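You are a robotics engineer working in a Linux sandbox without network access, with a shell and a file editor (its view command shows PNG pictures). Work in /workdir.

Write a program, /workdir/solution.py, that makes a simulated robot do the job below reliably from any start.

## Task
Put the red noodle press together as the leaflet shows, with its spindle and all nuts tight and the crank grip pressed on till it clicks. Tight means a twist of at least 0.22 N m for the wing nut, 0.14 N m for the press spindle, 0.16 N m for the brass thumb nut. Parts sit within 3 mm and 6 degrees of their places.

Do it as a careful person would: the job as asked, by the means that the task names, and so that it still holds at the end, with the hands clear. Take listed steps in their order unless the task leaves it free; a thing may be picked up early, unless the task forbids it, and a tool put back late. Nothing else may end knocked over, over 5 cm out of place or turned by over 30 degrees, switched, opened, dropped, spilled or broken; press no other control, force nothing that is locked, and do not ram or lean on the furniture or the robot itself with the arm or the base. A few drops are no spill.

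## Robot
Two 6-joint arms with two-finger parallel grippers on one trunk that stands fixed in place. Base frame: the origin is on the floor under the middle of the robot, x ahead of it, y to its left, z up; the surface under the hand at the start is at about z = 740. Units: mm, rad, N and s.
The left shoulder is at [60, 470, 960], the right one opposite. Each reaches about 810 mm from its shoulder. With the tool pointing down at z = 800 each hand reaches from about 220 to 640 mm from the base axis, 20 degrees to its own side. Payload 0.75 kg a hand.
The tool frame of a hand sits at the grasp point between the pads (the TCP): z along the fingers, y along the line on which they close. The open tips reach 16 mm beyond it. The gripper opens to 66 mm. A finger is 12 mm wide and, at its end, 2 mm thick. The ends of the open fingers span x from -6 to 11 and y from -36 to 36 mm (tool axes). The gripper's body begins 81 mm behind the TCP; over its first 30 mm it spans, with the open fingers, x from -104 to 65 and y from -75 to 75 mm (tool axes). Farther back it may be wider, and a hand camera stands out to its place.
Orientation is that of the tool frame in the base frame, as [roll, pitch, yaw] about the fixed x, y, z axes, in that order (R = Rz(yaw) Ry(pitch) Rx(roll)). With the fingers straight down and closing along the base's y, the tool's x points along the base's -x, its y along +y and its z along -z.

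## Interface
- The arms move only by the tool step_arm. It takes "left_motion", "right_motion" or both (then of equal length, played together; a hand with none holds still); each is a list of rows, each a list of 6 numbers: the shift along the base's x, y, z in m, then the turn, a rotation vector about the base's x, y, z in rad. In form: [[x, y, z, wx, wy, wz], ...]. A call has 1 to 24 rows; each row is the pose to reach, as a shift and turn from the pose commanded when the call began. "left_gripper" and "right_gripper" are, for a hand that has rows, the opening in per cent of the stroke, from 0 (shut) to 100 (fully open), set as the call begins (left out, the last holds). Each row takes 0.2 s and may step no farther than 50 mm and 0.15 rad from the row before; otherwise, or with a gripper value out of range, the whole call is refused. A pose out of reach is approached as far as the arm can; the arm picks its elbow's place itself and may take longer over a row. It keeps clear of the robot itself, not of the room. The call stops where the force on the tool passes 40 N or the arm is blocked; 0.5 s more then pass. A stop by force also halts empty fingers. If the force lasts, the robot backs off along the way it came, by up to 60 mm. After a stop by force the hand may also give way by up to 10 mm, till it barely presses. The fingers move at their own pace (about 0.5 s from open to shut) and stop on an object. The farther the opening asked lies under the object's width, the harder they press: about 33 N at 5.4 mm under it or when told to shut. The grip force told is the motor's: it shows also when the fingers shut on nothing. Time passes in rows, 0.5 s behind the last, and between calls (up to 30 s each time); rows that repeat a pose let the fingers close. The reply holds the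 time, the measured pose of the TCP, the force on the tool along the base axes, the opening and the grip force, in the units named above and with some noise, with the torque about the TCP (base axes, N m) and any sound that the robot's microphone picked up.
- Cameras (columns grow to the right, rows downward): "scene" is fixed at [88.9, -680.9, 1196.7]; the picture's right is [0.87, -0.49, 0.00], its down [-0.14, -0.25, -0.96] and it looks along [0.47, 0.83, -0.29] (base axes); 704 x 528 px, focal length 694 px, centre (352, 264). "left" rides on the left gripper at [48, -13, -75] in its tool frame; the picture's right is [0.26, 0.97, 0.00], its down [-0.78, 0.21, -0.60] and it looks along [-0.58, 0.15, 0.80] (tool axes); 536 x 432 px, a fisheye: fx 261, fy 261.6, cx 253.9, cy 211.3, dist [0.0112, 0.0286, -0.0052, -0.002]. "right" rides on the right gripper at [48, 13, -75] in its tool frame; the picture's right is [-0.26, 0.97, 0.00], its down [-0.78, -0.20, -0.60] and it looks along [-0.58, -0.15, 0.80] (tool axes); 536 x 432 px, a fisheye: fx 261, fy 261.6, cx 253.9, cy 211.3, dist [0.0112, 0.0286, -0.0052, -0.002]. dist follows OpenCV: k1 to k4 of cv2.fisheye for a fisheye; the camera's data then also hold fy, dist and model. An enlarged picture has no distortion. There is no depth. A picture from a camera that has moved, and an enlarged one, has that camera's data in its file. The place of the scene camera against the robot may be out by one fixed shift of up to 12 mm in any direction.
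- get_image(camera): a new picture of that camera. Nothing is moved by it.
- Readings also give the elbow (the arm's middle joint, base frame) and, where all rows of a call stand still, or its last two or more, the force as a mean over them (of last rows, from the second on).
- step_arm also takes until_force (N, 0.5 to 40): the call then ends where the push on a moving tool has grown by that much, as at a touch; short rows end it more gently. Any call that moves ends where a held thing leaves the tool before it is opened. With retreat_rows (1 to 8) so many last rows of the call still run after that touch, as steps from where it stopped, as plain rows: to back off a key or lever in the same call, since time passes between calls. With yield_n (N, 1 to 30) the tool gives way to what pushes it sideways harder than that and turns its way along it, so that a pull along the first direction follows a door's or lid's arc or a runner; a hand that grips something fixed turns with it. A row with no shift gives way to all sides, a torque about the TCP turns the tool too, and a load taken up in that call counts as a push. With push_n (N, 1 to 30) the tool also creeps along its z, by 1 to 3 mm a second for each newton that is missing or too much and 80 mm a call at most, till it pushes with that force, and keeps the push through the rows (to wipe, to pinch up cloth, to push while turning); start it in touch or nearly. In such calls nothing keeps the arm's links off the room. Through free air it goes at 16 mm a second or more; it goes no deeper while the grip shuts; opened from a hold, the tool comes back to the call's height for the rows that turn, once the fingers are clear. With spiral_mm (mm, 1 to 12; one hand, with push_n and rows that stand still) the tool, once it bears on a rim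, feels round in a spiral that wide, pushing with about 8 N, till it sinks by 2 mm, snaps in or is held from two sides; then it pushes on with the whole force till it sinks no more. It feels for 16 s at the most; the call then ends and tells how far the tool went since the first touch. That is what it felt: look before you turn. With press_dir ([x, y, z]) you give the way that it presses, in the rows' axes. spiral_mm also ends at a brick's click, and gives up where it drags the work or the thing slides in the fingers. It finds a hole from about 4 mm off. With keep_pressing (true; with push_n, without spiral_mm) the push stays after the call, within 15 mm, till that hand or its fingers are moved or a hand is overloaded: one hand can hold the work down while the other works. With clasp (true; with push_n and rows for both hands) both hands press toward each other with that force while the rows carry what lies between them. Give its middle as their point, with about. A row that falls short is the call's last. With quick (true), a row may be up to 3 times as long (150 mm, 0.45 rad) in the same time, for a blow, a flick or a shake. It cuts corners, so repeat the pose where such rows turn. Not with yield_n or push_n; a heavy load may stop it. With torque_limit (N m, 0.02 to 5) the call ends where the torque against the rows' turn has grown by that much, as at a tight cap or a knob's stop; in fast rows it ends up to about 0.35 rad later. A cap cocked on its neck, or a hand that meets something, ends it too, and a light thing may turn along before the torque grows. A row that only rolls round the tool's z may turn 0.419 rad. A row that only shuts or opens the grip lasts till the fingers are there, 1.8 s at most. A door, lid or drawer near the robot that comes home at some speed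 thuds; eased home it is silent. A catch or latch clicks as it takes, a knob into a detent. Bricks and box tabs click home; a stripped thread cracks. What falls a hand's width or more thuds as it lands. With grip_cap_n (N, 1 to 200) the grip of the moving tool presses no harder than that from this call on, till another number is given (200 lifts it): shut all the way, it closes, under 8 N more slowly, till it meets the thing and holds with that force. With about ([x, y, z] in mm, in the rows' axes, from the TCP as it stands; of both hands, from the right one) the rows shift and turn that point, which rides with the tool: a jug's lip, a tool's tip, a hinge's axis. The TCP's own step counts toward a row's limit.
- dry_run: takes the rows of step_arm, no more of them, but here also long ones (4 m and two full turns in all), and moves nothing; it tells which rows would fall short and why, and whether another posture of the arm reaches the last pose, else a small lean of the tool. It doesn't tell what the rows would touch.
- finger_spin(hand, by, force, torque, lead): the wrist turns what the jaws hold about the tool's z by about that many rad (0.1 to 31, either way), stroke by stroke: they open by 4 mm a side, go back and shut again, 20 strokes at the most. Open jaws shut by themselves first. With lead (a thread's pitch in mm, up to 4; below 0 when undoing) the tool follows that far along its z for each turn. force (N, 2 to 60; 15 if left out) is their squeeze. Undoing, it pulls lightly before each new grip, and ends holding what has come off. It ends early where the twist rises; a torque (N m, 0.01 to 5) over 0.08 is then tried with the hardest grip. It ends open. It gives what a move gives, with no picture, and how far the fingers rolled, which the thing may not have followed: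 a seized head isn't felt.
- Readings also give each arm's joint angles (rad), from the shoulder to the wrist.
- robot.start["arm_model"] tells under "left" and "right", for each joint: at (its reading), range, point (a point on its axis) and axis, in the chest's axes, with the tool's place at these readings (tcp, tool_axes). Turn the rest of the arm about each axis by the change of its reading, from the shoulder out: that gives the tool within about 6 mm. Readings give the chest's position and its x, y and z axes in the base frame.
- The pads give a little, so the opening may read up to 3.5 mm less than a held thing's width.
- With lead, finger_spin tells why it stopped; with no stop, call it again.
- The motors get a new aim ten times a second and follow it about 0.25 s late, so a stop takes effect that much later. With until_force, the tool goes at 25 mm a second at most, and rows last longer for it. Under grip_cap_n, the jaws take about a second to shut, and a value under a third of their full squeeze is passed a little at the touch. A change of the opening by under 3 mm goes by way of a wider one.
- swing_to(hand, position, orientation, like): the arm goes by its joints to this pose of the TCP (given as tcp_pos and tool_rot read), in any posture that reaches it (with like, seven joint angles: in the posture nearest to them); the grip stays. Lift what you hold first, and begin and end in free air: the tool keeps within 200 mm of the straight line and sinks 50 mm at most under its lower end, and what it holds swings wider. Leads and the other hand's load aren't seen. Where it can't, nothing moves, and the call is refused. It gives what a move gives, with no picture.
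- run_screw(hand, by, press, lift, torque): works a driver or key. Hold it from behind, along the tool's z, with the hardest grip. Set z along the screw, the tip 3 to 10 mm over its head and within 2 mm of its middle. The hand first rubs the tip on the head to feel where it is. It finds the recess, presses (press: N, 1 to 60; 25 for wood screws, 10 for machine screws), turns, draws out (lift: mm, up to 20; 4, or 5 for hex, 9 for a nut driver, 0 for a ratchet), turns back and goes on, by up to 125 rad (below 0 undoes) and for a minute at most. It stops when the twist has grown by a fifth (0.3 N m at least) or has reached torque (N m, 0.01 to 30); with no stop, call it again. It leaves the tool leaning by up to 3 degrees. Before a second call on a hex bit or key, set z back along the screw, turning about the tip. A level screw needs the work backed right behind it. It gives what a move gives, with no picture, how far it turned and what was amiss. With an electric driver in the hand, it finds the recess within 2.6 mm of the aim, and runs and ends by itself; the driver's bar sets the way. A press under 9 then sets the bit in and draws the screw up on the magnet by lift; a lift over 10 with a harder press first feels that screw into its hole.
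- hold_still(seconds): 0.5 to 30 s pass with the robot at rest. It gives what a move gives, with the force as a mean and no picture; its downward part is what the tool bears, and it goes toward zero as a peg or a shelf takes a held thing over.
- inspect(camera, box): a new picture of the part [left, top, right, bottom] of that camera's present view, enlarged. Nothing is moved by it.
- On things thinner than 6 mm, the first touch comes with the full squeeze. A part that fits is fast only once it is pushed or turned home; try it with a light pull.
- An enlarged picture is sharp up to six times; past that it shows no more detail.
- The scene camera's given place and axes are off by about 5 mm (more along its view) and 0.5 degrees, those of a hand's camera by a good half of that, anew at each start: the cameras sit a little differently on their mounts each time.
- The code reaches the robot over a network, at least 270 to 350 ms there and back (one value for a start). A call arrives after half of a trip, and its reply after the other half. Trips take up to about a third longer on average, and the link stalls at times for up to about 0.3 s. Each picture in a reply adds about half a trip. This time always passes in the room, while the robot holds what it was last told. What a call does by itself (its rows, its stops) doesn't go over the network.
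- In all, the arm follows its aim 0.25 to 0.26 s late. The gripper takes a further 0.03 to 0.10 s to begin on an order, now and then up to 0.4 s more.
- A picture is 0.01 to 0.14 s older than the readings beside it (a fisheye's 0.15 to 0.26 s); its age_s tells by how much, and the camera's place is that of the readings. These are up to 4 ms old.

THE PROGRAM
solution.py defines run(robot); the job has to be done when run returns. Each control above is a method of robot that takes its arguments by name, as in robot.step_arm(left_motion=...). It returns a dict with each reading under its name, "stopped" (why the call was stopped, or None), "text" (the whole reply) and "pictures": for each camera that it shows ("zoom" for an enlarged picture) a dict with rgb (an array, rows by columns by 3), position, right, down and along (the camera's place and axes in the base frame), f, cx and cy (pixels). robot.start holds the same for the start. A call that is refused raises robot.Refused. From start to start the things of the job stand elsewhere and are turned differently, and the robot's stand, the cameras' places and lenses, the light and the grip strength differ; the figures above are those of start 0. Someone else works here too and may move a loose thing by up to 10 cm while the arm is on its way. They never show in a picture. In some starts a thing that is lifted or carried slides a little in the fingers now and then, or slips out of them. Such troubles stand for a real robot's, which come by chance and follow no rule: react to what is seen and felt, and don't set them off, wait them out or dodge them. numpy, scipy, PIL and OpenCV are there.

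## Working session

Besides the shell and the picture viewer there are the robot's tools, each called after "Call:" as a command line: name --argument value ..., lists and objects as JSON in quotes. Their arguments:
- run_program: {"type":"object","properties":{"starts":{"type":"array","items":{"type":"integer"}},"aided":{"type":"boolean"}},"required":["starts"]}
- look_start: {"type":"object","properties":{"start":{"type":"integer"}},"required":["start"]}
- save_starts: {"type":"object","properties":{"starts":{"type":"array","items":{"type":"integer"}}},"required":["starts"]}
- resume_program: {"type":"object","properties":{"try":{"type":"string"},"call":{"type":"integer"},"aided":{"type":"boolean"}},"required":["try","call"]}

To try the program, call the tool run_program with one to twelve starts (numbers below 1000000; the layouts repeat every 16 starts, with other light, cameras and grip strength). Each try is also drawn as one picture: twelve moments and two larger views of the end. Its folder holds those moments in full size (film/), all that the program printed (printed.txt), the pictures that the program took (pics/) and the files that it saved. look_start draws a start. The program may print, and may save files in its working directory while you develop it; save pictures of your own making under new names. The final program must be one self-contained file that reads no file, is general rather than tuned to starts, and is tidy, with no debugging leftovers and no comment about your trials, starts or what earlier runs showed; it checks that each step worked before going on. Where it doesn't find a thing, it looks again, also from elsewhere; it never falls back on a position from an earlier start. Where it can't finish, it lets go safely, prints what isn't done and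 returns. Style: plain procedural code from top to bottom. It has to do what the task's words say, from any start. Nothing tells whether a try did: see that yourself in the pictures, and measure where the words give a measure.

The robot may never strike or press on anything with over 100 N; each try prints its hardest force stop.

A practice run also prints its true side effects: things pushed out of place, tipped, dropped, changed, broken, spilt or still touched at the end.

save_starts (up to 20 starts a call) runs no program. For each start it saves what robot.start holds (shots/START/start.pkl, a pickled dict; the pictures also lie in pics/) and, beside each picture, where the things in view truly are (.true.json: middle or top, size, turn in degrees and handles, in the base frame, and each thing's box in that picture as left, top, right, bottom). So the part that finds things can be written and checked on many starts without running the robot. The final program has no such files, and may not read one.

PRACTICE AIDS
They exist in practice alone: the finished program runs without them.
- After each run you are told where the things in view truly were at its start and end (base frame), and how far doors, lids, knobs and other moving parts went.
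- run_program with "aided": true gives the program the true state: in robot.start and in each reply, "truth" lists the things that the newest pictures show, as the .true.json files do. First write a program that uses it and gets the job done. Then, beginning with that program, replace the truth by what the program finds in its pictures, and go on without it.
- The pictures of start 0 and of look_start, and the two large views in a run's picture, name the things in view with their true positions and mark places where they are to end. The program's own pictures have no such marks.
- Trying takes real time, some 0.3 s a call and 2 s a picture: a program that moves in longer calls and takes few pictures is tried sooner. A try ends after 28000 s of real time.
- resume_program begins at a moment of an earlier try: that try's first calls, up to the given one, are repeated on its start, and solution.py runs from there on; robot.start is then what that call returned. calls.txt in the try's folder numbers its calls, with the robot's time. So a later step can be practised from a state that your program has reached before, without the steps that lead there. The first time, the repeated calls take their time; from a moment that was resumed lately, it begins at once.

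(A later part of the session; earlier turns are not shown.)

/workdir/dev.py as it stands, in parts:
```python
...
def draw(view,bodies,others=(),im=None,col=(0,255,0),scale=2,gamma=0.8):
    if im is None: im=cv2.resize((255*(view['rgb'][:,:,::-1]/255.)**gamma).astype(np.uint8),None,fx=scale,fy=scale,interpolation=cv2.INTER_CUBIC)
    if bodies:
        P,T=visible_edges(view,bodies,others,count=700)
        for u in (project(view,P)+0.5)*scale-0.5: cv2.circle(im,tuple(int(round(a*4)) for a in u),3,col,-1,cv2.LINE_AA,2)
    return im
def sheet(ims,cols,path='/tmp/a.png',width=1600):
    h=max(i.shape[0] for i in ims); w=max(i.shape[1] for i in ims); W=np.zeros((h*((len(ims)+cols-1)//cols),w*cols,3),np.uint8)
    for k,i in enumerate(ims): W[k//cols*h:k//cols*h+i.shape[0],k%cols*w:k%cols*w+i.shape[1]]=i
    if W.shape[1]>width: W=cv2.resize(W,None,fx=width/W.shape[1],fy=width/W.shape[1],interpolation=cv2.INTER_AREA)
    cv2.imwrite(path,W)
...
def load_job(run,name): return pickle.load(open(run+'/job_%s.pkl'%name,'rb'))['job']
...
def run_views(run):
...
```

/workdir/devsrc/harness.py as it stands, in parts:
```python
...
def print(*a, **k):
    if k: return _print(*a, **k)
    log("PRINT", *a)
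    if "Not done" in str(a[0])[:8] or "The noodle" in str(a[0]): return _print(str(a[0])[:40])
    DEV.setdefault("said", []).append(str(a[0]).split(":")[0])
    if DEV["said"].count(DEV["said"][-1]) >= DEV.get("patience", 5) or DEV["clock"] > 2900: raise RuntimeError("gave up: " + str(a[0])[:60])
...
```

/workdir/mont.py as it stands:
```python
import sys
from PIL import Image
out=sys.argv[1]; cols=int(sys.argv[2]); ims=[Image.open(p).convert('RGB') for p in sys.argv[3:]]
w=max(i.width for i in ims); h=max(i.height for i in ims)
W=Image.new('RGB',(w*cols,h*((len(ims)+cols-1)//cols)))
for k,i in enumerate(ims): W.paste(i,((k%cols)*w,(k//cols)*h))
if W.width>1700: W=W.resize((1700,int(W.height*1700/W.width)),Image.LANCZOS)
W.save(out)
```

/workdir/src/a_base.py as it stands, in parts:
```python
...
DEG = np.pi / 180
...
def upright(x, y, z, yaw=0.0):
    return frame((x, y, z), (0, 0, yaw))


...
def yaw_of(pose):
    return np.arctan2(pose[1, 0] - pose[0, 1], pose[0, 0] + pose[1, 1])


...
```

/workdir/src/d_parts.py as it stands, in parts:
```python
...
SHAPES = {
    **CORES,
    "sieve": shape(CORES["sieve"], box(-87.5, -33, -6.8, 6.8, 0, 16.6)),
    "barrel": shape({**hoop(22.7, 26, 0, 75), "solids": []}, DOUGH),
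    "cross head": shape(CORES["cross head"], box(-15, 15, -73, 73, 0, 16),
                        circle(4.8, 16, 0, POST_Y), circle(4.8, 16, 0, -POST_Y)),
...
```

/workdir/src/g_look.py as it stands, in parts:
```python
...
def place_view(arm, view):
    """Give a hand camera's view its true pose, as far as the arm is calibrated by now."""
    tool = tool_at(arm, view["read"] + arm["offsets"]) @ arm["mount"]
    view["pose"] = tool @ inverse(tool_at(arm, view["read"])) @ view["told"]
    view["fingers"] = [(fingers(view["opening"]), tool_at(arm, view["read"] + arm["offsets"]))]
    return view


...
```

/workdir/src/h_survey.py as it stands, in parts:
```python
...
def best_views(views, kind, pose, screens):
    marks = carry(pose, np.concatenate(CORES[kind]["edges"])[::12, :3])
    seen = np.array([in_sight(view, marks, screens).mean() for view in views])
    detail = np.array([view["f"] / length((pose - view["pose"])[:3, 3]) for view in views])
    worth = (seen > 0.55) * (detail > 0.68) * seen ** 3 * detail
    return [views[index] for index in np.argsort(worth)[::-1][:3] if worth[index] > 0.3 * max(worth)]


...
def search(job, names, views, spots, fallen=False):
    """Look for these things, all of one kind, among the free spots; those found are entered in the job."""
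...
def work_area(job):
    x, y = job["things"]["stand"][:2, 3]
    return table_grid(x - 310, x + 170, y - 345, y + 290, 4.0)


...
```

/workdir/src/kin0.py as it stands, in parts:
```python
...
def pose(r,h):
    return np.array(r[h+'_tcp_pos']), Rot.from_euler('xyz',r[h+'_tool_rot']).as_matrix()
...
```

Call:
run_program --starts '[65,68,76,78,73]' --aided true

```text
start 65: the program ran to its end; ended at 680 s after 249 calls; force stops 0; side effects: none; picture: runs/026_start65/film.png
truly, at the start (base frame, mm): blue catch sieve middle [335.0, -55.0, 749.0], turned -3.0 degrees; brass noodle die middle [425.0, 70.0, 754.0], turned 25.0 degrees; orange sealing ring middle [249.0, 127.0, 743.0], turned -136.0 degrees; steel dough barrel middle [550.0, 162.0, 777.0], turned 57.0 degrees; white piston middle [621.0, 53.0, 757.0], turned -17.0 degrees; red cross head middle [335.0, 204.0, 750.0], turned 1.0 degrees; black hand wheel middle [577.0, -208.0, 755.0], turned -122.0 degrees; wing nut middle [310.0, -156.0, 751.0], turned -51.0 degrees; wing nut middle [335.0, 51.0, 751.0], turned 131.0 degrees; press spindle middle [451.0, -218.0, 811.0], turned -90.0 degrees; brass thumb nut middle [409.0, -108.0, 750.0], turned 55.0 degrees; wooden crank grip middle [624.0, 136.0, 758.0], turned 84.0 degrees; green cracker tub middle [331.0, -327.0, 774.0], turned -101.0 degrees; blue cracker tub middle [426.0, -327.0, 774.0], turned -83.0 degrees; red cracker tub middle [331.0, -415.0, 774.0], turned -110.0 degrees; purple cracker tub middle [521.0, -327.0, 774.0], turned -65.0 degrees
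truly, at the end (base frame, mm): blue catch sieve middle [335.0, -55.0, 749.0], turned -3.0 degrees; brass noodle die middle [425.0, 70.0, 754.0], turned 25.0 degrees; orange sealing ring middle [249.0, 127.0, 743.0], turned -136.0 degrees; steel dough barrel middle [428.0, 173.0, 777.0], turned 50.0 degrees; white piston middle [353.0, 124.0, 761.0], turned 140.0 degrees; red cross head middle [335.0, 204.0, 750.0], turned 1.0 degrees; black hand wheel middle [577.0, -208.0, 755.0], turned -122.0 degrees; wing nut middle [359.0, -200.0, 751.0], turned -40.0 degrees; wing nut middle [335.0, 51.0, 751.0], turned 131.0 degrees; press spindle middle [451.0, -218.0, 811.0], turned -90.0 degrees; brass thumb nut middle [353.0, -160.0, 750.0], turned 174.0 degrees; wooden crank grip middle [313.0, 143.0, 758.0], turned -20.0 degrees; red cracker tub middle [331.0, -415.0, 774.0], turned -110.0 degrees; green cracker tub middle [331.0, -327.0, 774.0], turned -101.0 degrees; yellow cracker tub middle [426.0, -415.0, 774.0], turned -92.0 degrees; brown carton left bottom flap middle [324.0, -560.0, 748.0], turned to 0.0 degrees (shut 90.0, open 0.0)
truly, parts that move: brown carton left bottom flap turns from 90 (shut) to 0 (open) degrees: 0 at the start, 0 to 0 on the way, 0 at the end

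start 68: the program ran to its end; ended at 806 s after 324 calls; force stops 0; side effects: none; picture: runs/026_start68/film.png
truly, at the start (base frame, mm): blue catch sieve middle [305.0, 83.0, 748.0], turned 17.0 degrees; brass noodle die middle [642.0, 143.0, 754.0], turned 156.0 degrees; orange sealing ring middle [410.0, 54.0, 743.0], turned 30.0 degrees; steel dough barrel middle [587.0, 230.0, 777.0], turned 95.0 degrees; white piston middle [493.0, 176.0, 757.0], turned 33.0 degrees; red cross head middle [455.0, 259.0, 750.0], turned 7.0 degrees; black hand wheel middle [613.0, -158.0, 755.0], turned 117.0 degrees; wing nut middle [375.0, -127.0, 751.0], turned -96.0 degrees; wing nut middle [488.0, -94.0, 751.0], turned -84.0 degrees; press spindle middle [501.0, -168.0, 811.0], turned -90.0 degrees; brass thumb nut middle [423.0, -54.0, 750.0], turned 53.0 degrees; wooden crank grip middle [399.0, -195.0, 758.0], turned -68.0 degrees; green cracker tub middle [381.0, -277.0, 774.0], turned -101.0 degrees; blue cracker tub middle [476.0, -277.0, 774.0], turned -83.0 degrees; red cracker tub middle [381.0, -365.0, 774.0], turned -110.0 degrees; yellow cracker tub middle [476.0, -365.0, 774.0], turned -92.0 degrees
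truly, at the end (base frame, mm): blue catch sieve middle [305.0, 83.0, 748.0], turned 17.0 degrees; brass noodle die middle [642.0, 143.0, 754.0], turned 156.0 degrees; orange sealing ring middle [410.0, 54.0, 743.0], turned 30.0 degrees; steel dough barrel middle [408.0, 171.0, 777.0], turned 71.0 degrees; white piston middle [294.0, 240.0, 757.0], turned 24.0 degrees; red cross head middle [455.0, 259.0, 750.0], turned 7.0 degrees; black hand wheel middle [613.0, -158.0, 755.0], turned 117.0 degrees; wing nut middle [319.0, -159.0, 748.0], turned -52.0 degrees; wing nut middle [488.0, -94.0, 751.0], turned -84.0 degrees; press spindle middle [504.0, -171.0, 811.0], turned -87.0 degrees; brass thumb nut middle [442.0, -141.0, 750.0], turned -166.0 degrees; wooden crank grip middle [322.0, -85.0, 758.0], turned 136.0 degrees; red cracker tub middle [381.0, -365.0, 774.0], turned -110.0 degrees; brown carton left bottom flap middle [374.0, -510.0, 748.0], turned to 0.0 degrees (shut 90.0, open 0.0); brown carton front bottom flap middle [370.0, -545.0, 742.0], turned to 0.0 degrees (shut 90.0, open 0.0); green cracker tub middle [381.0, -277.0, 774.0], turned -101.0 degrees
truly, parts that move: brown carton left bottom flap turns from 90 (shut) to 0 (open) degrees: 0 at the start, 0 to 0 on the way, 0 at the end; brown carton front bottom flap turns from 90 (shut) to 0 (open) degrees: 0 at the start, 0 to 0 on the way, 0 at the end; brown carton left wall turns from 90 (shut) to 0 (open) degrees: 2 at the start, 2 to 2 on the way, 2 at the end

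start 76: the program ran to its end; ended at 584 s after 207 calls; force stops 0; side effects: none; picture: runs/026_start76/film.png
truly, at the start (base frame, mm): blue catch sieve middle [248.0, 252.0, 749.0], turned 7.0 degrees; brass noodle die middle [358.0, 285.0, 754.0], turned -175.0 degrees; orange sealing ring middle [557.0, 167.0, 743.0], turned -164.0 degrees; steel dough barrel middle [569.0, 312.0, 777.0], turned -137.0 degrees; white piston middle [410.0, 381.0, 757.0], turned 95.0 degrees; red cross head middle [316.0, 442.0, 750.0], turned 0.0 degrees; black hand wheel middle [525.0, 53.0, 755.0], turned -96.0 degrees; wing nut middle [320.0, 68.0, 751.0], turned 18.0 degrees; wing nut middle [267.0, 121.0, 751.0], turned 136.0 degrees; press spindle middle [401.0, 32.0, 811.0], turned -90.0 degrees; brass thumb nut middle [360.0, 205.0, 750.0], turned 174.0 degrees; wooden crank grip middle [346.0, 372.0, 758.0], turned -100.0 degrees; green cracker tub middle [281.0, -77.0, 774.0], turned -101.0 degrees; blue cracker tub middle [376.0, -77.0, 774.0], turned -83.0 degrees; red cracker tub middle [281.0, -165.0, 774.0], turned -110.0 degrees; yellow cracker tub middle [376.0, -165.0, 774.0], turned -92.0 degrees
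truly, at the end (base frame, mm): blue catch sieve middle [248.0, 252.0, 749.0], turned 7.0 degrees; brass noodle die middle [358.0, 285.0, 754.0], turned -175.0 degrees; orange sealing ring middle [557.0, 167.0, 743.0], turned -164.0 degrees; steel dough barrel middle [374.0, 127.0, 777.0], turned -173.0 degrees; white piston middle [217.0, 110.0, 757.0], turned 108.0 degrees; red cross head middle [316.0, 442.0, 750.0], turned 0.0 degrees; black hand wheel middle [525.0, 53.0, 755.0], turned -96.0 degrees; wing nut middle [320.0, 68.0, 751.0], turned 18.0 degrees; wing nut middle [265.0, 60.0, 748.0], turned 149.0 degrees; press spindle middle [401.0, 32.0, 811.0], turned -90.0 degrees; brass thumb nut middle [309.0, 111.0, 753.0], turned -151.0 degrees; wooden crank grip middle [346.0, 372.0, 758.0], turned -100.0 degrees; brown carton back bottom flap middle [270.0, -495.0, 751.0], turned to 0.0 degrees (shut 90.0, open 0.0); brown carton back wall middle [356.0, -495.0, 751.0], turned to 178.0 degrees (shut 90.0, open 0.0); brown carton front bottom flap middle [270.0, -345.0, 742.0], turned to 0.0 degrees (shut 90.0, open 0.0); brown carton left bottom flap middle [274.0, -310.0, 748.0], turned to 0.0 degrees (shut 90.0, open 0.0)
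truly, parts that move: brown carton back bottom flap turns from 90 (shut) to 0 (open) degrees: 0 at the start, 0 to 0 on the way, 0 at the end; brown carton back wall turns from 90 (shut) to 0 (open) degrees: 178 at the start, 178 to 178 on the way, 178 at the end; brown carton front bottom flap turns from 90 (shut) to 0 (open) degrees: 0 at the start, 0 to 0 on the way, 0 at the end; brown carton left bottom flap turns from 90 (shut) to 0 (open) degrees: 0 at the start, 0 to 0 on the way, 0 at the end; brown carton back top flap turns from 90 (shut) to 0 (open) degrees: 0 at the start, 0 to 0 on the way, 0 at the end

start 78: the program ran to its end; ended at 1036 s after 399 calls; force stops 0; side effects: sp grip on the floor; picture: runs/026_start78/film.png
truly, at the start (base frame, mm): blue catch sieve middle [321.0, -40.0, 748.0], turned -13.0 degrees; brass noodle die middle [307.0, 114.0, 754.0], turned -149.0 degrees; orange sealing ring middle [408.0, 130.0, 743.0], turned 138.0 degrees; steel dough barrel middle [499.0, 219.0, 777.0], turned 122.0 degrees; white piston middle [600.0, 146.0, 757.0], turned -8.0 degrees; red cross head middle [374.0, 240.0, 750.0], turned 3.0 degrees; black hand wheel middle [567.0, -135.0, 755.0], turned 24.0 degrees; wing nut middle [346.0, -186.0, 751.0], turned -125.0 degrees; wing nut middle [458.0, -90.0, 751.0], turned 171.0 degrees; press spindle middle [451.0, -168.0, 811.0], turned -90.0 degrees; brass thumb nut middle [403.0, -73.0, 750.0], turned -74.0 degrees; wooden crank grip middle [416.0, -218.0, 758.0], turned -12.0 degrees; green cracker tub middle [331.0, -277.0, 774.0], turned -101.0 degrees; blue cracker tub middle [426.0, -277.0, 774.0], turned -83.0 degrees; red cracker tub middle [331.0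, -365.0, 774.0], turned -110.0 degrees
truly, at the end (base frame, mm): blue catch sieve middle [321.0, -40.0, 748.0], turned -13.0 degrees; brass noodle die middle [304.0, 113.0, 754.0], turned -149.0 degrees; orange sealing ring middle [410.0, 101.0, 743.0], turned 108.0 degrees; steel dough barrel middle [352.0, 136.0, 766.0], turned -174.0 degrees; white piston middle [273.0, 177.0, 757.0], turned -38.0 degrees; red cross head middle [374.0, 240.0, 750.0], turned 3.0 degrees; black hand wheel middle [567.0, -135.0, 755.0], turned 24.0 degrees; wing nut middle [358.0, -171.0, 751.0], turned -141.0 degrees; wing nut middle [458.0, -90.0, 751.0], turned 171.0 degrees; press spindle middle [451.0, -168.0, 811.0], turned -90.0 degrees; brass thumb nut middle [271.0, -163.0, 750.0], turned 59.0 degrees; red cracker tub middle [331.0, -365.0, 774.0], turned -110.0 degrees; brown carton left bottom flap middle [324.0, -510.0, 748.0], turned to 0.0 degrees (shut 90.0, open 0.0); brown carton front bottom flap middle [320.0, -545.0, 742.0], turned to 0.0 degrees (shut 90.0, open 0.0); yellow cracker tub middle [426.0, -365.0, 774.0], turned -92.0 degrees; brown carton left wall middle [406.0, -510.0, 748.0], turned to 2.0 degrees (shut 90.0, open 0.0)
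truly, parts that move: brown carton left bottom flap turns from 90 (shut) to 0 (open) degrees: 0 at the start, 0 to 0 on the way, 0 at the end; brown carton front bottom flap turns from 90 (shut) to 0 (open) degrees: 0 at the start, 0 to 0 on the way, 0 at the end; brown carton left wall turns from 90 (shut) to 0 (open) degrees: 2 at the start, 2 to 2 on the way, 2 at the end

start 73: the program ran to its end; ended at 673 s after 258 calls; force stops 0; side effects: none; picture: runs/026_start73/film.png
truly, at the start (base frame, mm): blue catch sieve middle [302.0, 239.0, 748.0], turned -171.0 degrees; brass noodle die middle [403.0, 291.0, 754.0], turned 151.0 degrees; orange sealing ring middle [602.0, 195.0, 743.0], turned -28.0 degrees; steel dough barrel middle [620.0, 306.0, 777.0], turned 113.0 degrees; white piston middle [541.0, 330.0, 757.0], turned -77.0 degrees; red cross head middle [370.0, 388.0, 750.0], turned -17.0 degrees; black hand wheel middle [561.0, 15.0, 755.0], turned -19.0 degrees; wing nut middle [289.0, 47.0, 751.0], turned 50.0 degrees; wing nut middle [381.0, 114.0, 751.0], turned -41.0 degrees; press spindle middle [451.0, -18.0, 811.0], turned -90.0 degrees; brass thumb nut middle [345.0, -22.0, 750.0], turned -4.0 degrees; wooden crank grip middle [366.0, 64.0, 758.0], turned -42.0 degrees; green cracker tub middle [331.0, -127.0, 774.0], turned -101.0 degrees; blue cracker tub middle [426.0, -127.0, 774.0], turned -83.0 degrees; red cracker tub middle [331.0, -215.0, 774.0], turned -110.0 degrees; yellow cracker tub middle [426.0, -215.0, 774.0], turned -92.0 degrees
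truly, at the end (base frame, mm): blue catch sieve middle [302.0, 239.0, 748.0], turned -171.0 degrees; brass noodle die middle [403.0, 291.0, 754.0], turned 151.0 degrees; orange sealing ring middle [602.0, 195.0, 743.0], turned -28.0 degrees; steel dough barrel middle [252.0, 67.0, 765.0], turned -84.0 degrees; white piston middle [263.0, -11.0, 757.0], turned -126.0 degrees; red cross head middle [370.0, 388.0, 750.0], turned -17.0 degrees; black hand wheel middle [561.0, 15.0, 755.0], turned -19.0 degrees; wing nut middle [284.0, 103.0, 751.0], turned -44.0 degrees; wing nut middle [338.0, 31.0, 751.0], turned -45.0 degrees; press spindle middle [451.0, -18.0, 811.0], turned -90.0 degrees; brass thumb nut middle [318.0, 27.0, 753.0], turned -9.0 degrees; wooden crank grip middle [330.0, 326.0, 758.0], turned 102.0 degrees; brown carton back bottom flap middle [320.0, -545.0, 751.0], turned to 0.0 degrees (shut 90.0, open 0.0); brown carton front bottom flap middle [320.0, -395.0, 742.0], turned to 0.0 degrees (shut 90.0, open 0.0); brown carton left bottom flap middle [324.0, -360.0, 748.0], turned to 0.0 degrees (shut 90.0, open 0.0); brown carton back wall middle [406.0, -545.0, 751.0], turned to 178.0 degrees (shut 90.0, open 0.0)
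truly, parts that move: brown carton back bottom flap turns from 90 (shut) to 0 (open) degrees: 0 at the start, 0 to 0 on the way, 0 at the end; brown carton front bottom flap turns from 90 (shut) to 0 (open) degrees: 0 at the start, 0 to 0 on the way, 0 at the end; brown carton left bottom flap turns from 90 (shut) to 0 (open) degrees: 0 at the start, 0 to 0 on the way, 0 at the end; brown carton back wall turns from 90 (shut) to 0 (open) degrees: 178 at the start, 178 to 178 on the way, 178 at the end
```

```bash
cd /workdir; for s in 65 68 73; do echo "## $s"; grep -E "DROP|TRUE|SKIP|NO |SETBACK|find_again|THOUGHT|Error|STOPPED" runs/026_start$s/log.txt | sed "s/\[\"(//; s/)\"\]//; s/'//g" | awk '{$2="";print}' | cut -c1-135; done
```

```text
## 65
42  DROP barrel 0 50
46  TRUE barrel [([428.0, 173.0, 777.0], 50.0, 0)]
66  find_again barrel [433.0, 165.9, 740.0] [0.0, 0.0, 0.0]
80  DROP piston 1 62
84  TRUE piston [([353.0, 124.0, 761.0], 140.0, 90)]
110  find_again piston [347.3, 104.9, 761.0] [38.3, 103.8, 103.8]
110  NO MOVE piston
122  DROP crank grip 1 62
126  TRUE crank grip [([275.0, 22.0, 748.0], 147.0, 88)]
152  find_again crank grip [269.6, 1.5, 748.0] [30.8, 107.0, 110.8]
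176  TRUE crank grip [([313.0, 143.0, 758.0], -20.0, 0)]
176  THOUGHT [317.3, 140.4, 740.0] [0.0, 0.0, -0.1]
188  DROP wing nut 1 0 -50
192  TRUE wing nut [([335.0, 51.0, 751.0], 131.0, 0), ([359.0, -200.0, 751.0], -40.0, 0)]
211  find_again wing nut 1 [358.9, -205.1, 740.0] [0.0, 0.0, 140.2]
223  DROP thumb nut 0 -50
227  TRUE thumb nut [([353.0, -160.0, 750.0], 174.0, 180)]
246  find_again thumb nut [353.2, -167.5, 740.0] [0.0, 0.0, 31.3]
## 68
92  DROP barrel 0 50
96  TRUE barrel [([408.0, 171.0, 777.0], 71.0, 0)]
116  find_again barrel [410.8, 173.2, 740.0] [0.0, 0.0, 0.0]
129  DROP piston 1 50
133  TRUE piston [([294.0, 240.0, 757.0], 24.0, 0)]
152  find_again piston [295.0, 239.6, 740.0] [0.0, 0.0, 0.0]
162  DROP crank grip 0 50
166  TRUE crank grip [([388.0, -68.0, 748.0], -48.0, 87)]
193  find_again crank grip [379.3, -77.7, 748.0] [41.6, 98.3, 101.7]
219  TRUE crank grip [([322.0, -85.0, 758.0], 136.0, 0)]
219  THOUGHT [327.6, -82.6, 740.0] [0.0, 0.0, -20.0]
234  DROP wing nut 1 1 50
238  TRUE wing nut [([319.0, -159.0, 748.0], -52.0, 90), ([488.0, -94.0, 751.0], -84.0, 0)]
257  find_again wing nut 1 [492.0, -89.2, 740.0] [0.0, 0.0, 86.7]
269  DROP thumb nut 0 -50
273  TRUE thumb nut [([386.0, -108.0, 753.0], 38.0, 90)]
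299  find_again thumb nut [397.4, -113.5, 753.2] [17.1, -103.2, -92.1]
321  TRUE thumb nut [([442.0, -141.0, 750.0], -166.0, 0)]
321  THOUGHT [448.4, -137.8, 740.0] [0.0, 0.0, 59.9]
## 73
44  DROP barrel 0 50
48  TRUE barrel [([252.0, 67.0, 765.0], -84.0, 91)]
75  find_again barrel [295.7, 72.0, 766.0] [71.8, -65.3, -65.3]
75  NO MOVE barrel
89  DROP piston 0 -50
93  TRUE piston [([263.0, -11.0, 757.0], -126.0, 0)]
113  find_again piston [269.8, -9.7, 740.0] [0.0, 0.0, 0.0]
123  DROP crank grip 0 50
127  TRUE crank grip [([327.0, 42.0, 748.0], -33.0, 88)]
153  find_again crank grip [324.3, 28.0, 748.0] [31.0, 106.8, 110.6]
175  TRUE crank grip [([330.0, 326.0, 758.0], 102.0, 0)]
175  THOUGHT [336.5, 327.4, 740.0] [-0.0, -0.0, -100.1]
186  DROP wing nut 1 0 50
190  TRUE wing nut [([284.0, 103.0, 751.0], -44.0, 0), ([337.0, 30.0, 751.0], -42.0, 0)]
210  find_again wing nut 1 [343.1, 30.9, 740.0] [0.0, 0.0, 133.8]
222  DROP thumb nut 1 -62
226  TRUE thumb nut [([318.0, 27.0, 753.0], -9.0, 50)]
255  find_again thumb nut [323.9, 26.7, 740.0] [0.0, 0.0, 15.6]
```

```bash
cd /workdir && for s in 76 78; do echo "## $s"; grep -E "DROP|TRUE|SKIP|NO |SETBACK|find_again|THOUGHT|Error|STOPPED|SOUND" runs/026_start$s/log.txt | sed "s/\[\"(//; s/)\"\]//; s/'//g" | awk '{$2="";print}' | cut -c1-135; done
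```

```text
## 76
43  DROP barrel 0 50
47  TRUE barrel [([374.0, 127.0, 777.0], -173.0, 0)]
67  find_again barrel [376.6, 129.5, 740.0] [0.0, 0.0, 0.0]
81  DROP piston 0 50
85  TRUE piston [([217.0, 110.0, 757.0], 108.0, 0)]
104  find_again piston [218.4, 110.5, 740.0] [0.0, 0.0, 0.0]
107  SETBACK outer crank grip the crank grip was no longer where it had been
120  DROP wing nut 1 1 -62
124  TRUE wing nut [([265.0, 60.0, 748.0], 149.0, 90), ([320.0, 68.0, 751.0], 18.0, 0)]
143  find_again wing nut 1 [322.5, 69.4, 740.0] [0.0, 0.0, 17.1]
156  DROP thumb nut 1 -50
160  TRUE thumb nut [([309.0, 111.0, 753.0], -151.0, 52)]
204  find_again thumb nut [318.9, 120.9, 753.1] [86.8, -33.3, -43.7]
204  NO MOVE thumb nut
## 78
58  DROP barrel 0 50
62  TRUE barrel [([353.0, 136.0, 766.0], -175.0, 90)]
89  find_again barrel [343.7, 176.3, 766.0] [89.9, 4.5, 4.5]
89  NO MOVE barrel
102  DROP piston 1 62
106  TRUE piston [([409.0, 169.0, 760.0], 85.0, 92)]
132  find_again piston [387.4, 173.1, 761.0] [71.2, 66.1, 66.1]
152  TRUE piston [([273.0, 177.0, 757.0], -38.0, 0)]
152  THOUGHT [266.8, 177.8, 740.0] [0.0, 0.0, -19.7]
165  DROP crank grip 0 50
166  SOUND heard thud, thud
169  TRUE crank grip [([362.0, -170.0, 8.0], -99.0, 87)]
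241  find_again crank grip None
241  SETBACK crank grip not found
298  find_again crank grip [487.7, -157.5, 740.0] [0.0, 0.0, 0.0]
310  DROP wing nut 1 0 -50
314  TRUE wing nut [([358.0, -171.0, 751.0], -141.0, 0), ([458.0, -90.0, 751.0], 171.0, 0)]
333  find_again wing nut 1 [356.1, -168.3, 740.0] [0.0, 0.0, 39.9]
345  DROP thumb nut 0 -50
349  TRUE thumb nut [([371.0, -90.0, 753.0], -157.0, 90)]
375  find_again thumb nut [372.4, -96.3, 753.1] [44.1, -116.3, -125.2]
395  TRUE thumb nut [([271.0, -163.0, 750.0], 59.0, 0)]
395  THOUGHT [270.2, -161.8, 740.0] [0.0, 0.0, -30.0]
```

```bash
cd /workdir && grep -E "^ +(7[1-9]|8[0-9]|9[0-3]) " runs/025_start48/log.txt | cut -c1-160; grep -E "^ +2(0[3-9]|1[0-9]|2[0-7]) " runs/025_start58/log.txt | cut -c1-160; python3 - <<'E'
import pickle
for run,a,b in (('025_start48',84,88),('025_start58',218,222)):
    t=pickle.load(open('/workdir/runs/%s/trace.pkl'%run,'rb'))
    for c,name,k,r in t['readings']:
        if a<=c<=b: print(c,r['clock'],len(k.get('left_motion',[])),r['left_tcp_pos'],r['left_gripper_width'],r['left_grip_force'],r['left_force'],r['stopped'])
E
head -30 runs/026_start68/log.txt | cut -c1-120 | tail -22
```

```text
  71  163.6   sight_seated sieve True [-0.1, -1.6, -0.6] lean 0.6 yaw 0.4 []
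  71  163.6 == saved sieve at call 71
  71  163.6 TAKE die cost 2.3 left z[-0.6, -0.3, -0.7] at [332.1, 210.2, 740.0] [0.0, 0.0, -0.0] to [508.5, 74.9, 806.0] [0.0, 0.0, 150.0] True
  73  172.4     fit in sight_part 0.67 [1.0, 1.9, 0.7] [0.1, 0.0, 0.0] sd [0.1, 0.1, 0.1]
  76  177.6   settle miss 0.80/0.9 F[2.0, 0.3, 2.4]
  77  179.4   set_grip 0 -> 40.6
  82  194.6     fit in sight_load 0.65 [-0.2, 0.1, 0.2] [-0.2, 0.0, -0.0] sd [0.1, 0.1, 0.1]
  82  194.6     fit in sight_press 0.63 [1.6, 1.1, 0.4] [0.2, -0.2, 0.0] sd [0.2, 0.1, 0.3]
  84  198.3   settle miss 0.25/0.6 F[-0.7, -0.7, 1.4]
  85  200.2   lower 9.0>-4.0 behind 3.9 side [0.7, -1.1] F[-0.5, -2.0, 7.9]
  86  201.4   set_grip 50.6 -> 53.1
  87  203.0 STOPPED stopped in row 4 (left hand): the held thing left the tool; the commanded pose is now the measured one
  87  203.0 PRINT die: the left hand was stopped: stopped in row 4 (left hand): the held thing left the tool; the commanded pose is now the measured one
  90  207.6     fit in sight_press 0.63 [1.5, 0.6, -0.1] [0.1, -0.4, 0.1] sd [0.2, 0.1, 0.2]
  90  207.6     fit in sight_seated 0.65 [-0.9, 1.3, 0.4] [-0.3, 0.2, -0.0] sd [0.3, 0.2, 0.2]
  91  207.6   sight_seated die True [-0.2, 0.7, 0.8] lean 0.2 yaw 149.9 []
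  92  207.6     fit in sight_press 0.61 [1.4, 0.5, -0.2] [0.1, -0.4, 0.0] sd [0.2, 0.1, 0.3]
  92  207.6     fit in sight_seated 0.65 [1.3, 0.7, -0.2] [0.1, -0.3, -0.0] sd [0.3, 0.2, 0.2]
  93  207.6   sight_seated die True [-0.3, 0.9, 0.8] lean 0.3 yaw 149.8 []
  93  207.6 == saved die at call 93
  93  207.6 TAKE spindle cost 7.8 right z[0.7, -0.6, -0.5] at [447.4, -120.0, 744.0] [0.0, 0.0, -0.3] to [447.4, -120.0, 744.0] [0.0, 0.0, -0.3] False
 203  459.3   sight_seated barrel True [1.3, 0.4, 0.5] lean 0.1 yaw -60.6 [(829.0, 14.0, 0)]
 203  459.3 == saved barrel at call 203
 203  459.3 TAKE piston cost 2.2 left z[0.4, 0.3, -0.9] at [497.5, 291.8, 740.0] [0.0, 0.0, 0.0] to [516.3, 84.2, 884.3] [-0.0, -0.0, -109.8] True
 205  464.8     fit in sight_part 0.73 [0.0, 1.0, -1.3] [0.1, 0.1, 0.0] sd [0.1, 0.1, 0.2]
 209  471.5   settle miss 0.46/0.9 F[0.9, -1.0, -1.3]
 210  473.3   set_grip 0 -> 39.6
 214  484.1     fit in sight_load 0.70 [0.6, 0.5, 0.8] [-0.0, 0.0, -0.0] sd [0.1, 0.1, 0.2]
 214  484.1     fit in sight_press 0.64 [0.2, 0.7, 0.3] [-0.2, -0.0, -0.1] sd [0.1, 0.1, 0.3]
 214  484.1     fit in aim_load 0.63 [0.0, -0.0, -0.1] [0.0, 0.0, 0.0] sd [0.1, 0.1, 0.2]
 217  489.0   settle miss 0.49/0.6 F[-8.5, 5.5, -1.5]
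 218  490.9   lower 23.0>11.0 behind -0.4 side [0.6, -0.1] F[0.6, -1.2, 2.3]
 219  492.9   lower 11.0>-4.0 behind 3.3 side [0.9, -0.5] F[-1.6, 0.6, 5.1]
 220  494.2   set_grip 51 -> 51.3
 221  495.8 STOPPED stopped in row 4 (left hand): the held thing left the tool; the commanded pose is now the measured one
 221  495.8 PRINT piston: the left hand was stopped: stopped in row 4 (left hand): the held thing left the tool; the commanded pose is now the measured one
 224  501.6     fit in sight_press 0.60 [0.4, 0.4, -0.1] [-0.0, -0.0, 0.0] sd [0.3, 0.1, 0.2]
 224  501.6     fit in sight_seated 0.70 [0.6, 0.1, -0.1] [0.2, -0.1, 0.0] sd [0.5, 0.4, 0.3]
 225  501.6   sight_seated piston True [1.3, -0.1, -0.5] lean 0.2 yaw 170.1 [(884.0, 91.0, 0)]
 226  501.6     fit in sight_press 0.60 [0.3, 0.4, -0.2] [-0.0, 0.0, 0.0] sd [0.3, 0.1, 0.2]
 226  501.6     fit in sight_seated 0.68 [0.5, 0.4, -0.2] [-0.0, -0.1, 0.0] sd [0.5, 0.4, 0.3]
 227  501.6   sight_seated piston True [1.4, -0.2, -0.5] lean 0.3 yaw 170.1 [(884.0, 91.0, 0)]
 227  501.6 == saved piston at call 227
 227  501.6 TAKE cross head cost 1.7 left z[0.6, -0.0, -0.8] at [354.5, 298.8, 740.0] [0.0, 0.0, 87.8] to [514.7, 84.3, 940.2] [0.0, 0.0, 0.9] True
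84 198.3 2 [499.8, 57.6, 856.9] 40.6 32.9 [-0.7, -0.7, 1.4] None
85 200.2 5 [499.6, 56.2, 847.3] 40.6 33.5 [-0.5, -2.0, 7.9] None
86 201.4 1 [498.5, 56.6, 845.2] 53.1 9.9 [-1.6, 3.9, 3.7] None
87 203.0 8 [489.0, 54.8, 858.5] 50.2 0.0 [-3.7, 4.8, 2.0] stopped in row 4 (left hand): the held thing left the tool; the commanded pose is now the measured one
88 205.5 8 [460.6, 56.0, 899.5] 50.2 0.0 [4.4, -7.1, -2.9] None
218 490.9 5 [511.5, 78.0, 935.8] 39.6 32.7 [0.6, -1.2, 2.3] None
219 492.9 6 [511.7, 77.7, 924.4] 39.6 32.9 [-1.6, 0.6, 5.1] None
220 494.2 1 [511.6, 77.8, 922.2] 51.3 2.3 [0.9, -1.3, 3.2] None
221 495.8 8 [510.0, 82.0, 935.3] 50.7 0.1 [-1.1, 1.4, 2.2] stopped in row 4 (left hand): the held thing left the tool; the commanded pose is now the measured one
222 498.3 8 [502.7, 103.0, 979.5] 50.7 0.2 [0.4, 0.4, -4.2] None
  18   34.1     fit in sight_fingers 0.81 [3.5, 1.5, -1.3] [0.2, 0.1, -0.3] sd [0.1, 0.1, 0.3]
  18   34.1     fit in sight_stand 0.67 [1.2, -3.5, -3.7] [-3.5, -0.1, 3.4] sd [1.1, 1.0, 0.8]
  20   38.9     fit in sight_stand 0.68 [1.0, -1.0, -1.8] [-0.7, 0.7, -0.3] sd [0.8, 0.7, 0.8]
  22   44.0     fit in sight_stand 0.67 [0.5, 1.1, 1.3] [0.0, 0.1, -0.1] sd [0.4, 0.6, 0.5]
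  82  202.2 == saved survey at call 82
  82  202.2 TAKE barrel cost 1.5 left z[0.2, -0.1, -1.0] at [589.8, 235.2, 740.0] [0.0, 0.0, -0.0] to [403.7, 160.0, 740
  85  216.6     fit in sight_part 0.55 [-0.5, 0.9, 0.5] [-0.1, -0.0, 0.0] sd [0.1, 0.1, 0.2]
  88  221.7   settle miss 0.62/0.9 F[-9.4, 5.0, 0.9]
  89  223.4   set_grip 0 -> 51.5
  92  234.4 DROP barrel 0 50
  96  236.6 TRUE barrel ['([408.0, 171.0, 777.0], 71.0, 0)']
  96  236.6 == saved droppedbarrel at call 96
 116  271.9     examine barrel 0.58 [410.8, 173.2, 740.0] [0.0, 0.0, 0.0] 
 116  271.9   find_again barrel [410.8, 173.2, 740.0] [0.0, 0.0, 0.0]
 116  271.9 == saved found0barrel at call 116
 116  271.9 TAKE piston cost 1.3 left z[0.0, -0.0, -1.0] at [495.5, 179.0, 740.0] [0.0, 0.0, 0.0] to [323.1, 219.2, 740.
 119  310.7     fit in sight_part 0.69 [0.8, 1.5, -0.9] [-0.1, -0.0, 0.0] sd [0.1, 0.0, 0.3]
 125  318.9   settle miss 0.94/0.9 F[4.6, -4.0, -1.5]
 126  320.7   set_grip 0 -> 40.1
 129  332.4 DROP piston 1 50
 133  334.6 TRUE piston ['([294.0, 240.0, 757.0], 24.0, 0)']
 133  334.6 == saved droppedpiston at call 133
```

```bash
cd /workdir && grep -E "^ +10[4-8] " runs/026_start76/log.txt | cut -c1-200; python3 - <<'E'
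from dev import *
for s in (76,68):
    job=load_job('runs/026_start%d'%s,'survey')
    print({k:tuple(p[:2,3].round().astype(int).tolist()) for k,p in job['things'].items()})
E
ls runs/026_start76/fits | grep ^010; python3 mont.py /tmp/a.png 2 runs/026_start76/fits/0107* runs/026_start68/fits/0003* 
```

```text
 104  265.2     examine piston 0.63 [218.4, 110.5, 740.0] [0.0, 0.0, 0.0] 
 104  265.2     examine piston 0.40 [382.5, 465.5, 761.0] [1.7, 126.5, 126.5] LYING
 104  265.2     examine piston 0.42 [219.0, 480.6, 761.0] [69.1, -69.5, -69.5] LYING
 104  265.2   find_again piston [218.4, 110.5, 740.0] [0.0, 0.0, 0.0]
 104  265.2 == saved found0piston at call 104
 104  265.2 TAKE crank grip cost 1.5 left z[0.0, -0.0, -1.0] at [347.8, 374.8, 740.0] [0.0, 0.0, 0.0] to [283.1, 79.9, 740.0] [0.0, 0.0, -40.0] False
 107  303.7     fit in sight_part 0.35 [0.2, 0.5, -0.5] [-0.1, 0.0, 0.0] sd [0.2, 0.1, 0.7]
 107  303.7 SETBACK outer crank grip the crank grip was no longer where it had been
{'stand': (463, 230), 'sieve': (246, 281), 'wheel': (528, 55), 'cross head': (318, 445), 'ring': (559, 170), 'die': (361, 288), 'piston': (413, 385), 'barrel': (571, 315), 'thumb nut': (362, 208), 'block': (403, 34), 'crank grip': (348, 375), 'wing nut 1': (269, 124), 'wing nut 2': (322, 71), 'spindle': (403, 34), 'tub 0': (284, -74), 'tub 1': (474, -75), 'tub 2': (379, -74)}
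{'stand': (565, 32), 'wheel': (619, -153), 'cross head': (457, 262), 'ring': (414, 55), 'die': (645, 149), 'piston': (496, 180), 'barrel': (590, 235), 'thumb nut': (428, -51), 'block': (506, -163), 'crank grip': (405, -191), 'wing nut 1': (494, -90), 'spindle': (506, -163), 'tub 0': (483, -273), 'tub 1': (579, -272), 'tub 2': (388, -274), 'tub 3': (303, 121), 'wing nut 2': (382, -125)}
0107_015.jpg
```

View /tmp/a.png

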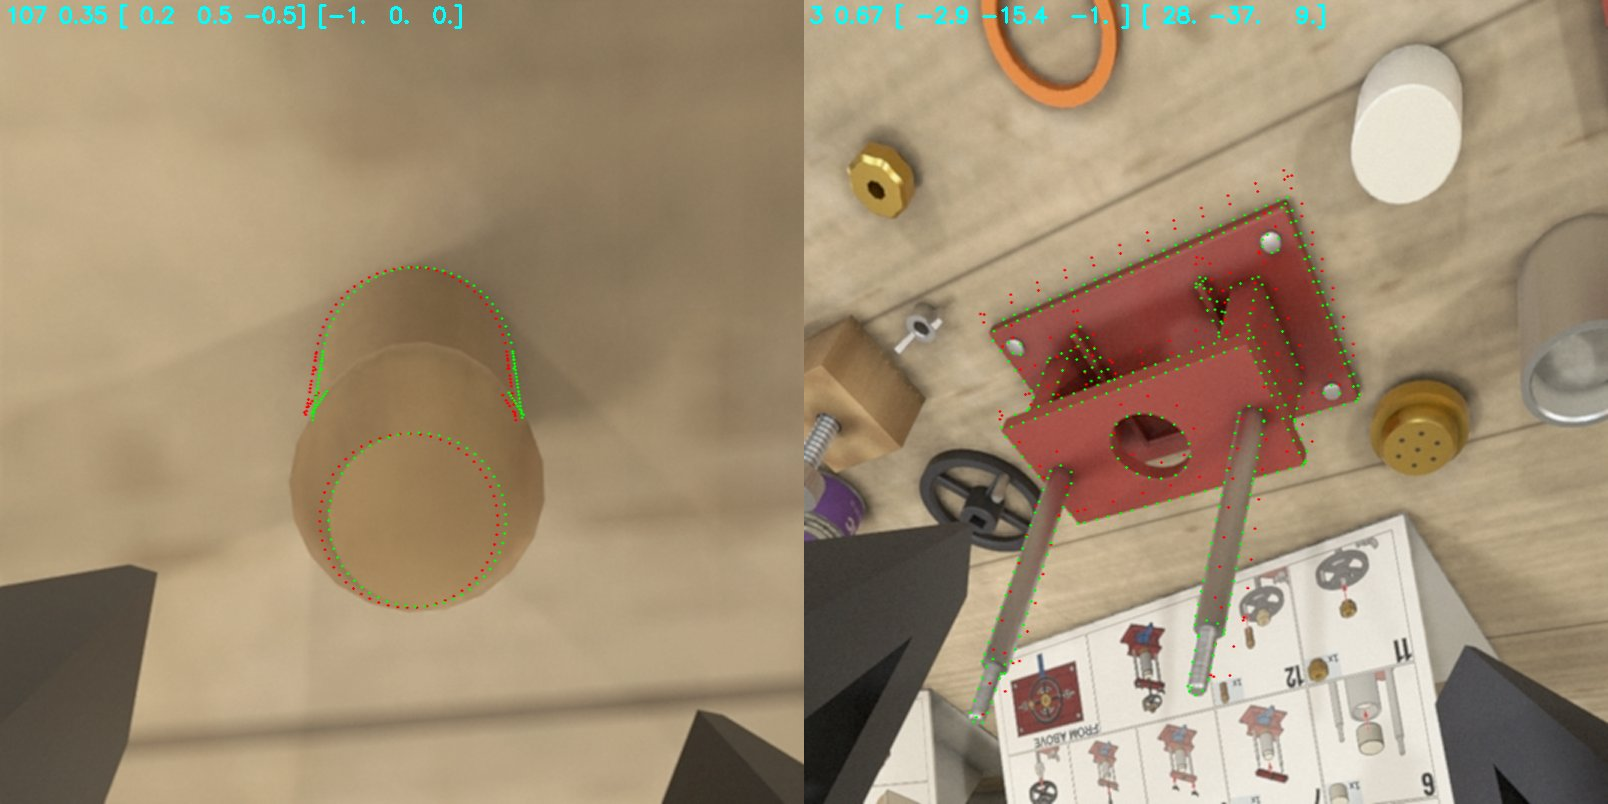

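```bash
cd /workdir && cat > /tmp/t1.py <<'E'
from dev import *
import dev
run='runs/026_start68'; V=run_views(run); job=load_job(run,'survey')
views=[place_view(job['arms'][V[c]['hand']],V[c]) for c in sorted(V) if c<=28 and c not in (4,18)]
print([ (v['call'],round(v['f'])) for v in views])
job['things']={'stand':job['things']['stand']}
_ex=dev.examine
def ex(views,kind,pose,screens):
    r=_ex(views,kind,pose,screens); print(kind,'%.2f'%r[0],pose[:2,3],r[1][:2,3],round(yaw_of(r[1])/DEG),[v['call'] for v in best_views(views,kind,pose,screens)]); return r
dev.examine=ex
dev.search(job,['sieve'],views,work_area(job))
sheet([draw(v,[(SHAPES['sieve'],upright(303,112,740,107*DEG))],scale=1) for v in views],4)
E
PYTHONPATH=/workdir python3 /tmp/t1.py
```

```text
Traceback (most recent call last):
  File "/tmp/t1.py", line 1, in <module>
    from dev import *
  File "/workdir/dev.py", line 2, in <module>
    for f in sorted(glob.glob('/workdir/src/[a-y]_*.py')): exec(compile(open(f).read(),f,'exec'))
                                                           ~~~~^^^^^^^^^^^^^^^^^^^^^^^^^^^^^^^^^^
  File "/workdir/src/a_base.py", line 5, in <module>
    import cv2
ModuleNotFoundError: No module named 'cv2'
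```

View /tmp/a.png

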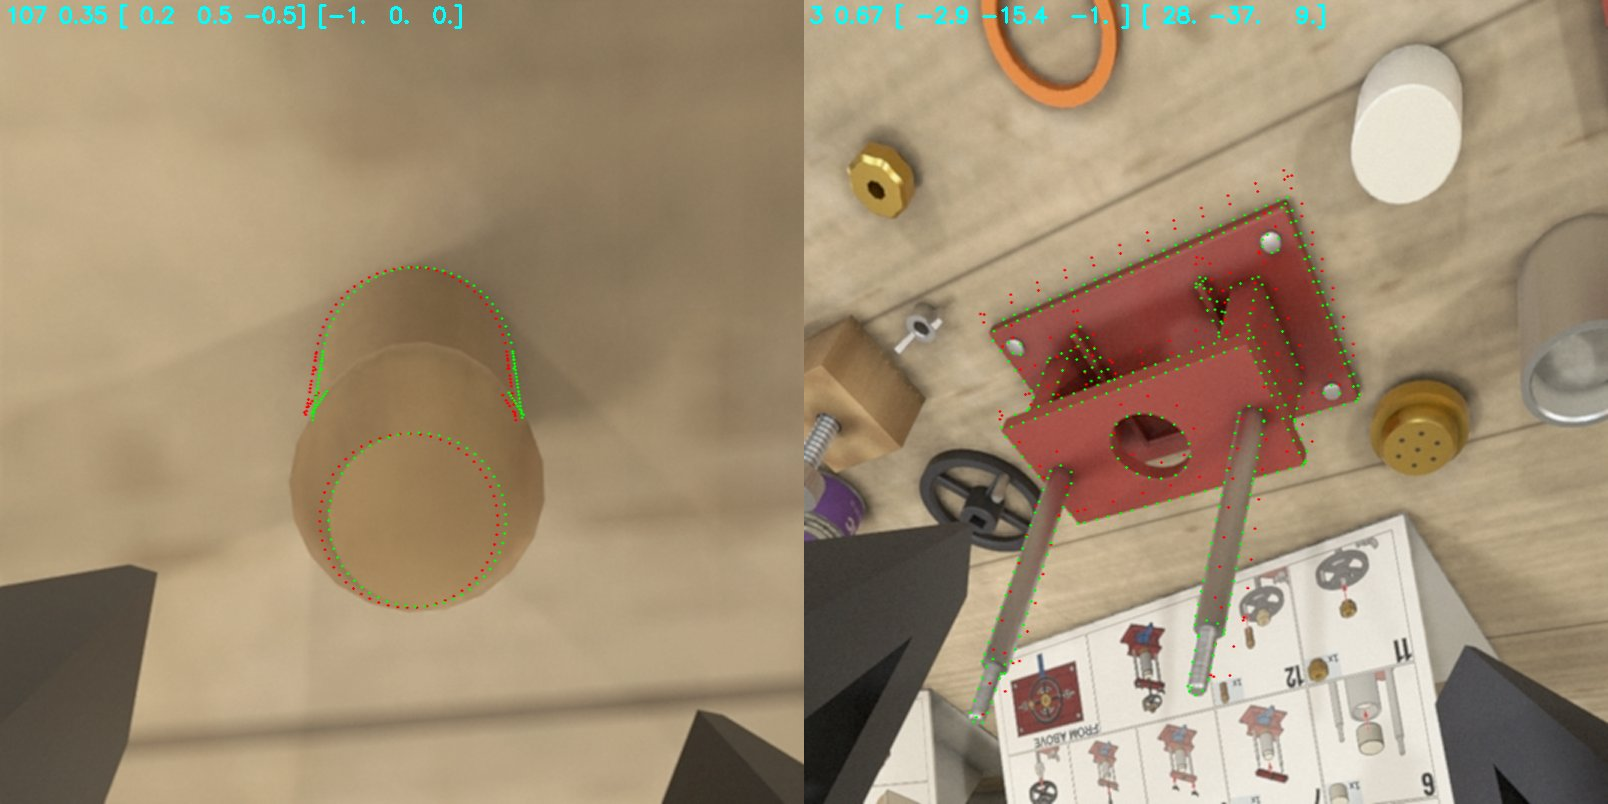

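```bash
cd /workdir && python3 - < /tmp/t1.py
```

```text
[(3, 534), (6, 499), (8, 584), (10, 423), (12, 447), (14, 509), (17, 549), (20, 503), (22, 595), (24, 426), (26, 450), (28, 528)]
sieve -0.11 [ 390.98 -145.36] [ 390.55 -145.74] 82 [28, 26]
sieve 0.13 [ 550.98 -269.36] [ 550.47 -270.06] -170 [24, 26]
sieve -0.21 [398.98 202.64] [399.66 202.85] 56 [14, 12]
sieve -0.25 [422.98 -65.36] [421.52 -64.43] 41 [28, 8]
sieve -0.23 [318.98 278.64] [319.19 279.09] -96 [12]
sieve -0.32 [ 462.98 -309.36] [ 463.91 -307.49] 62 [26]
sieve -0.30 [406.98 222.64] [406.27 221.56] -104 [14, 12]
```

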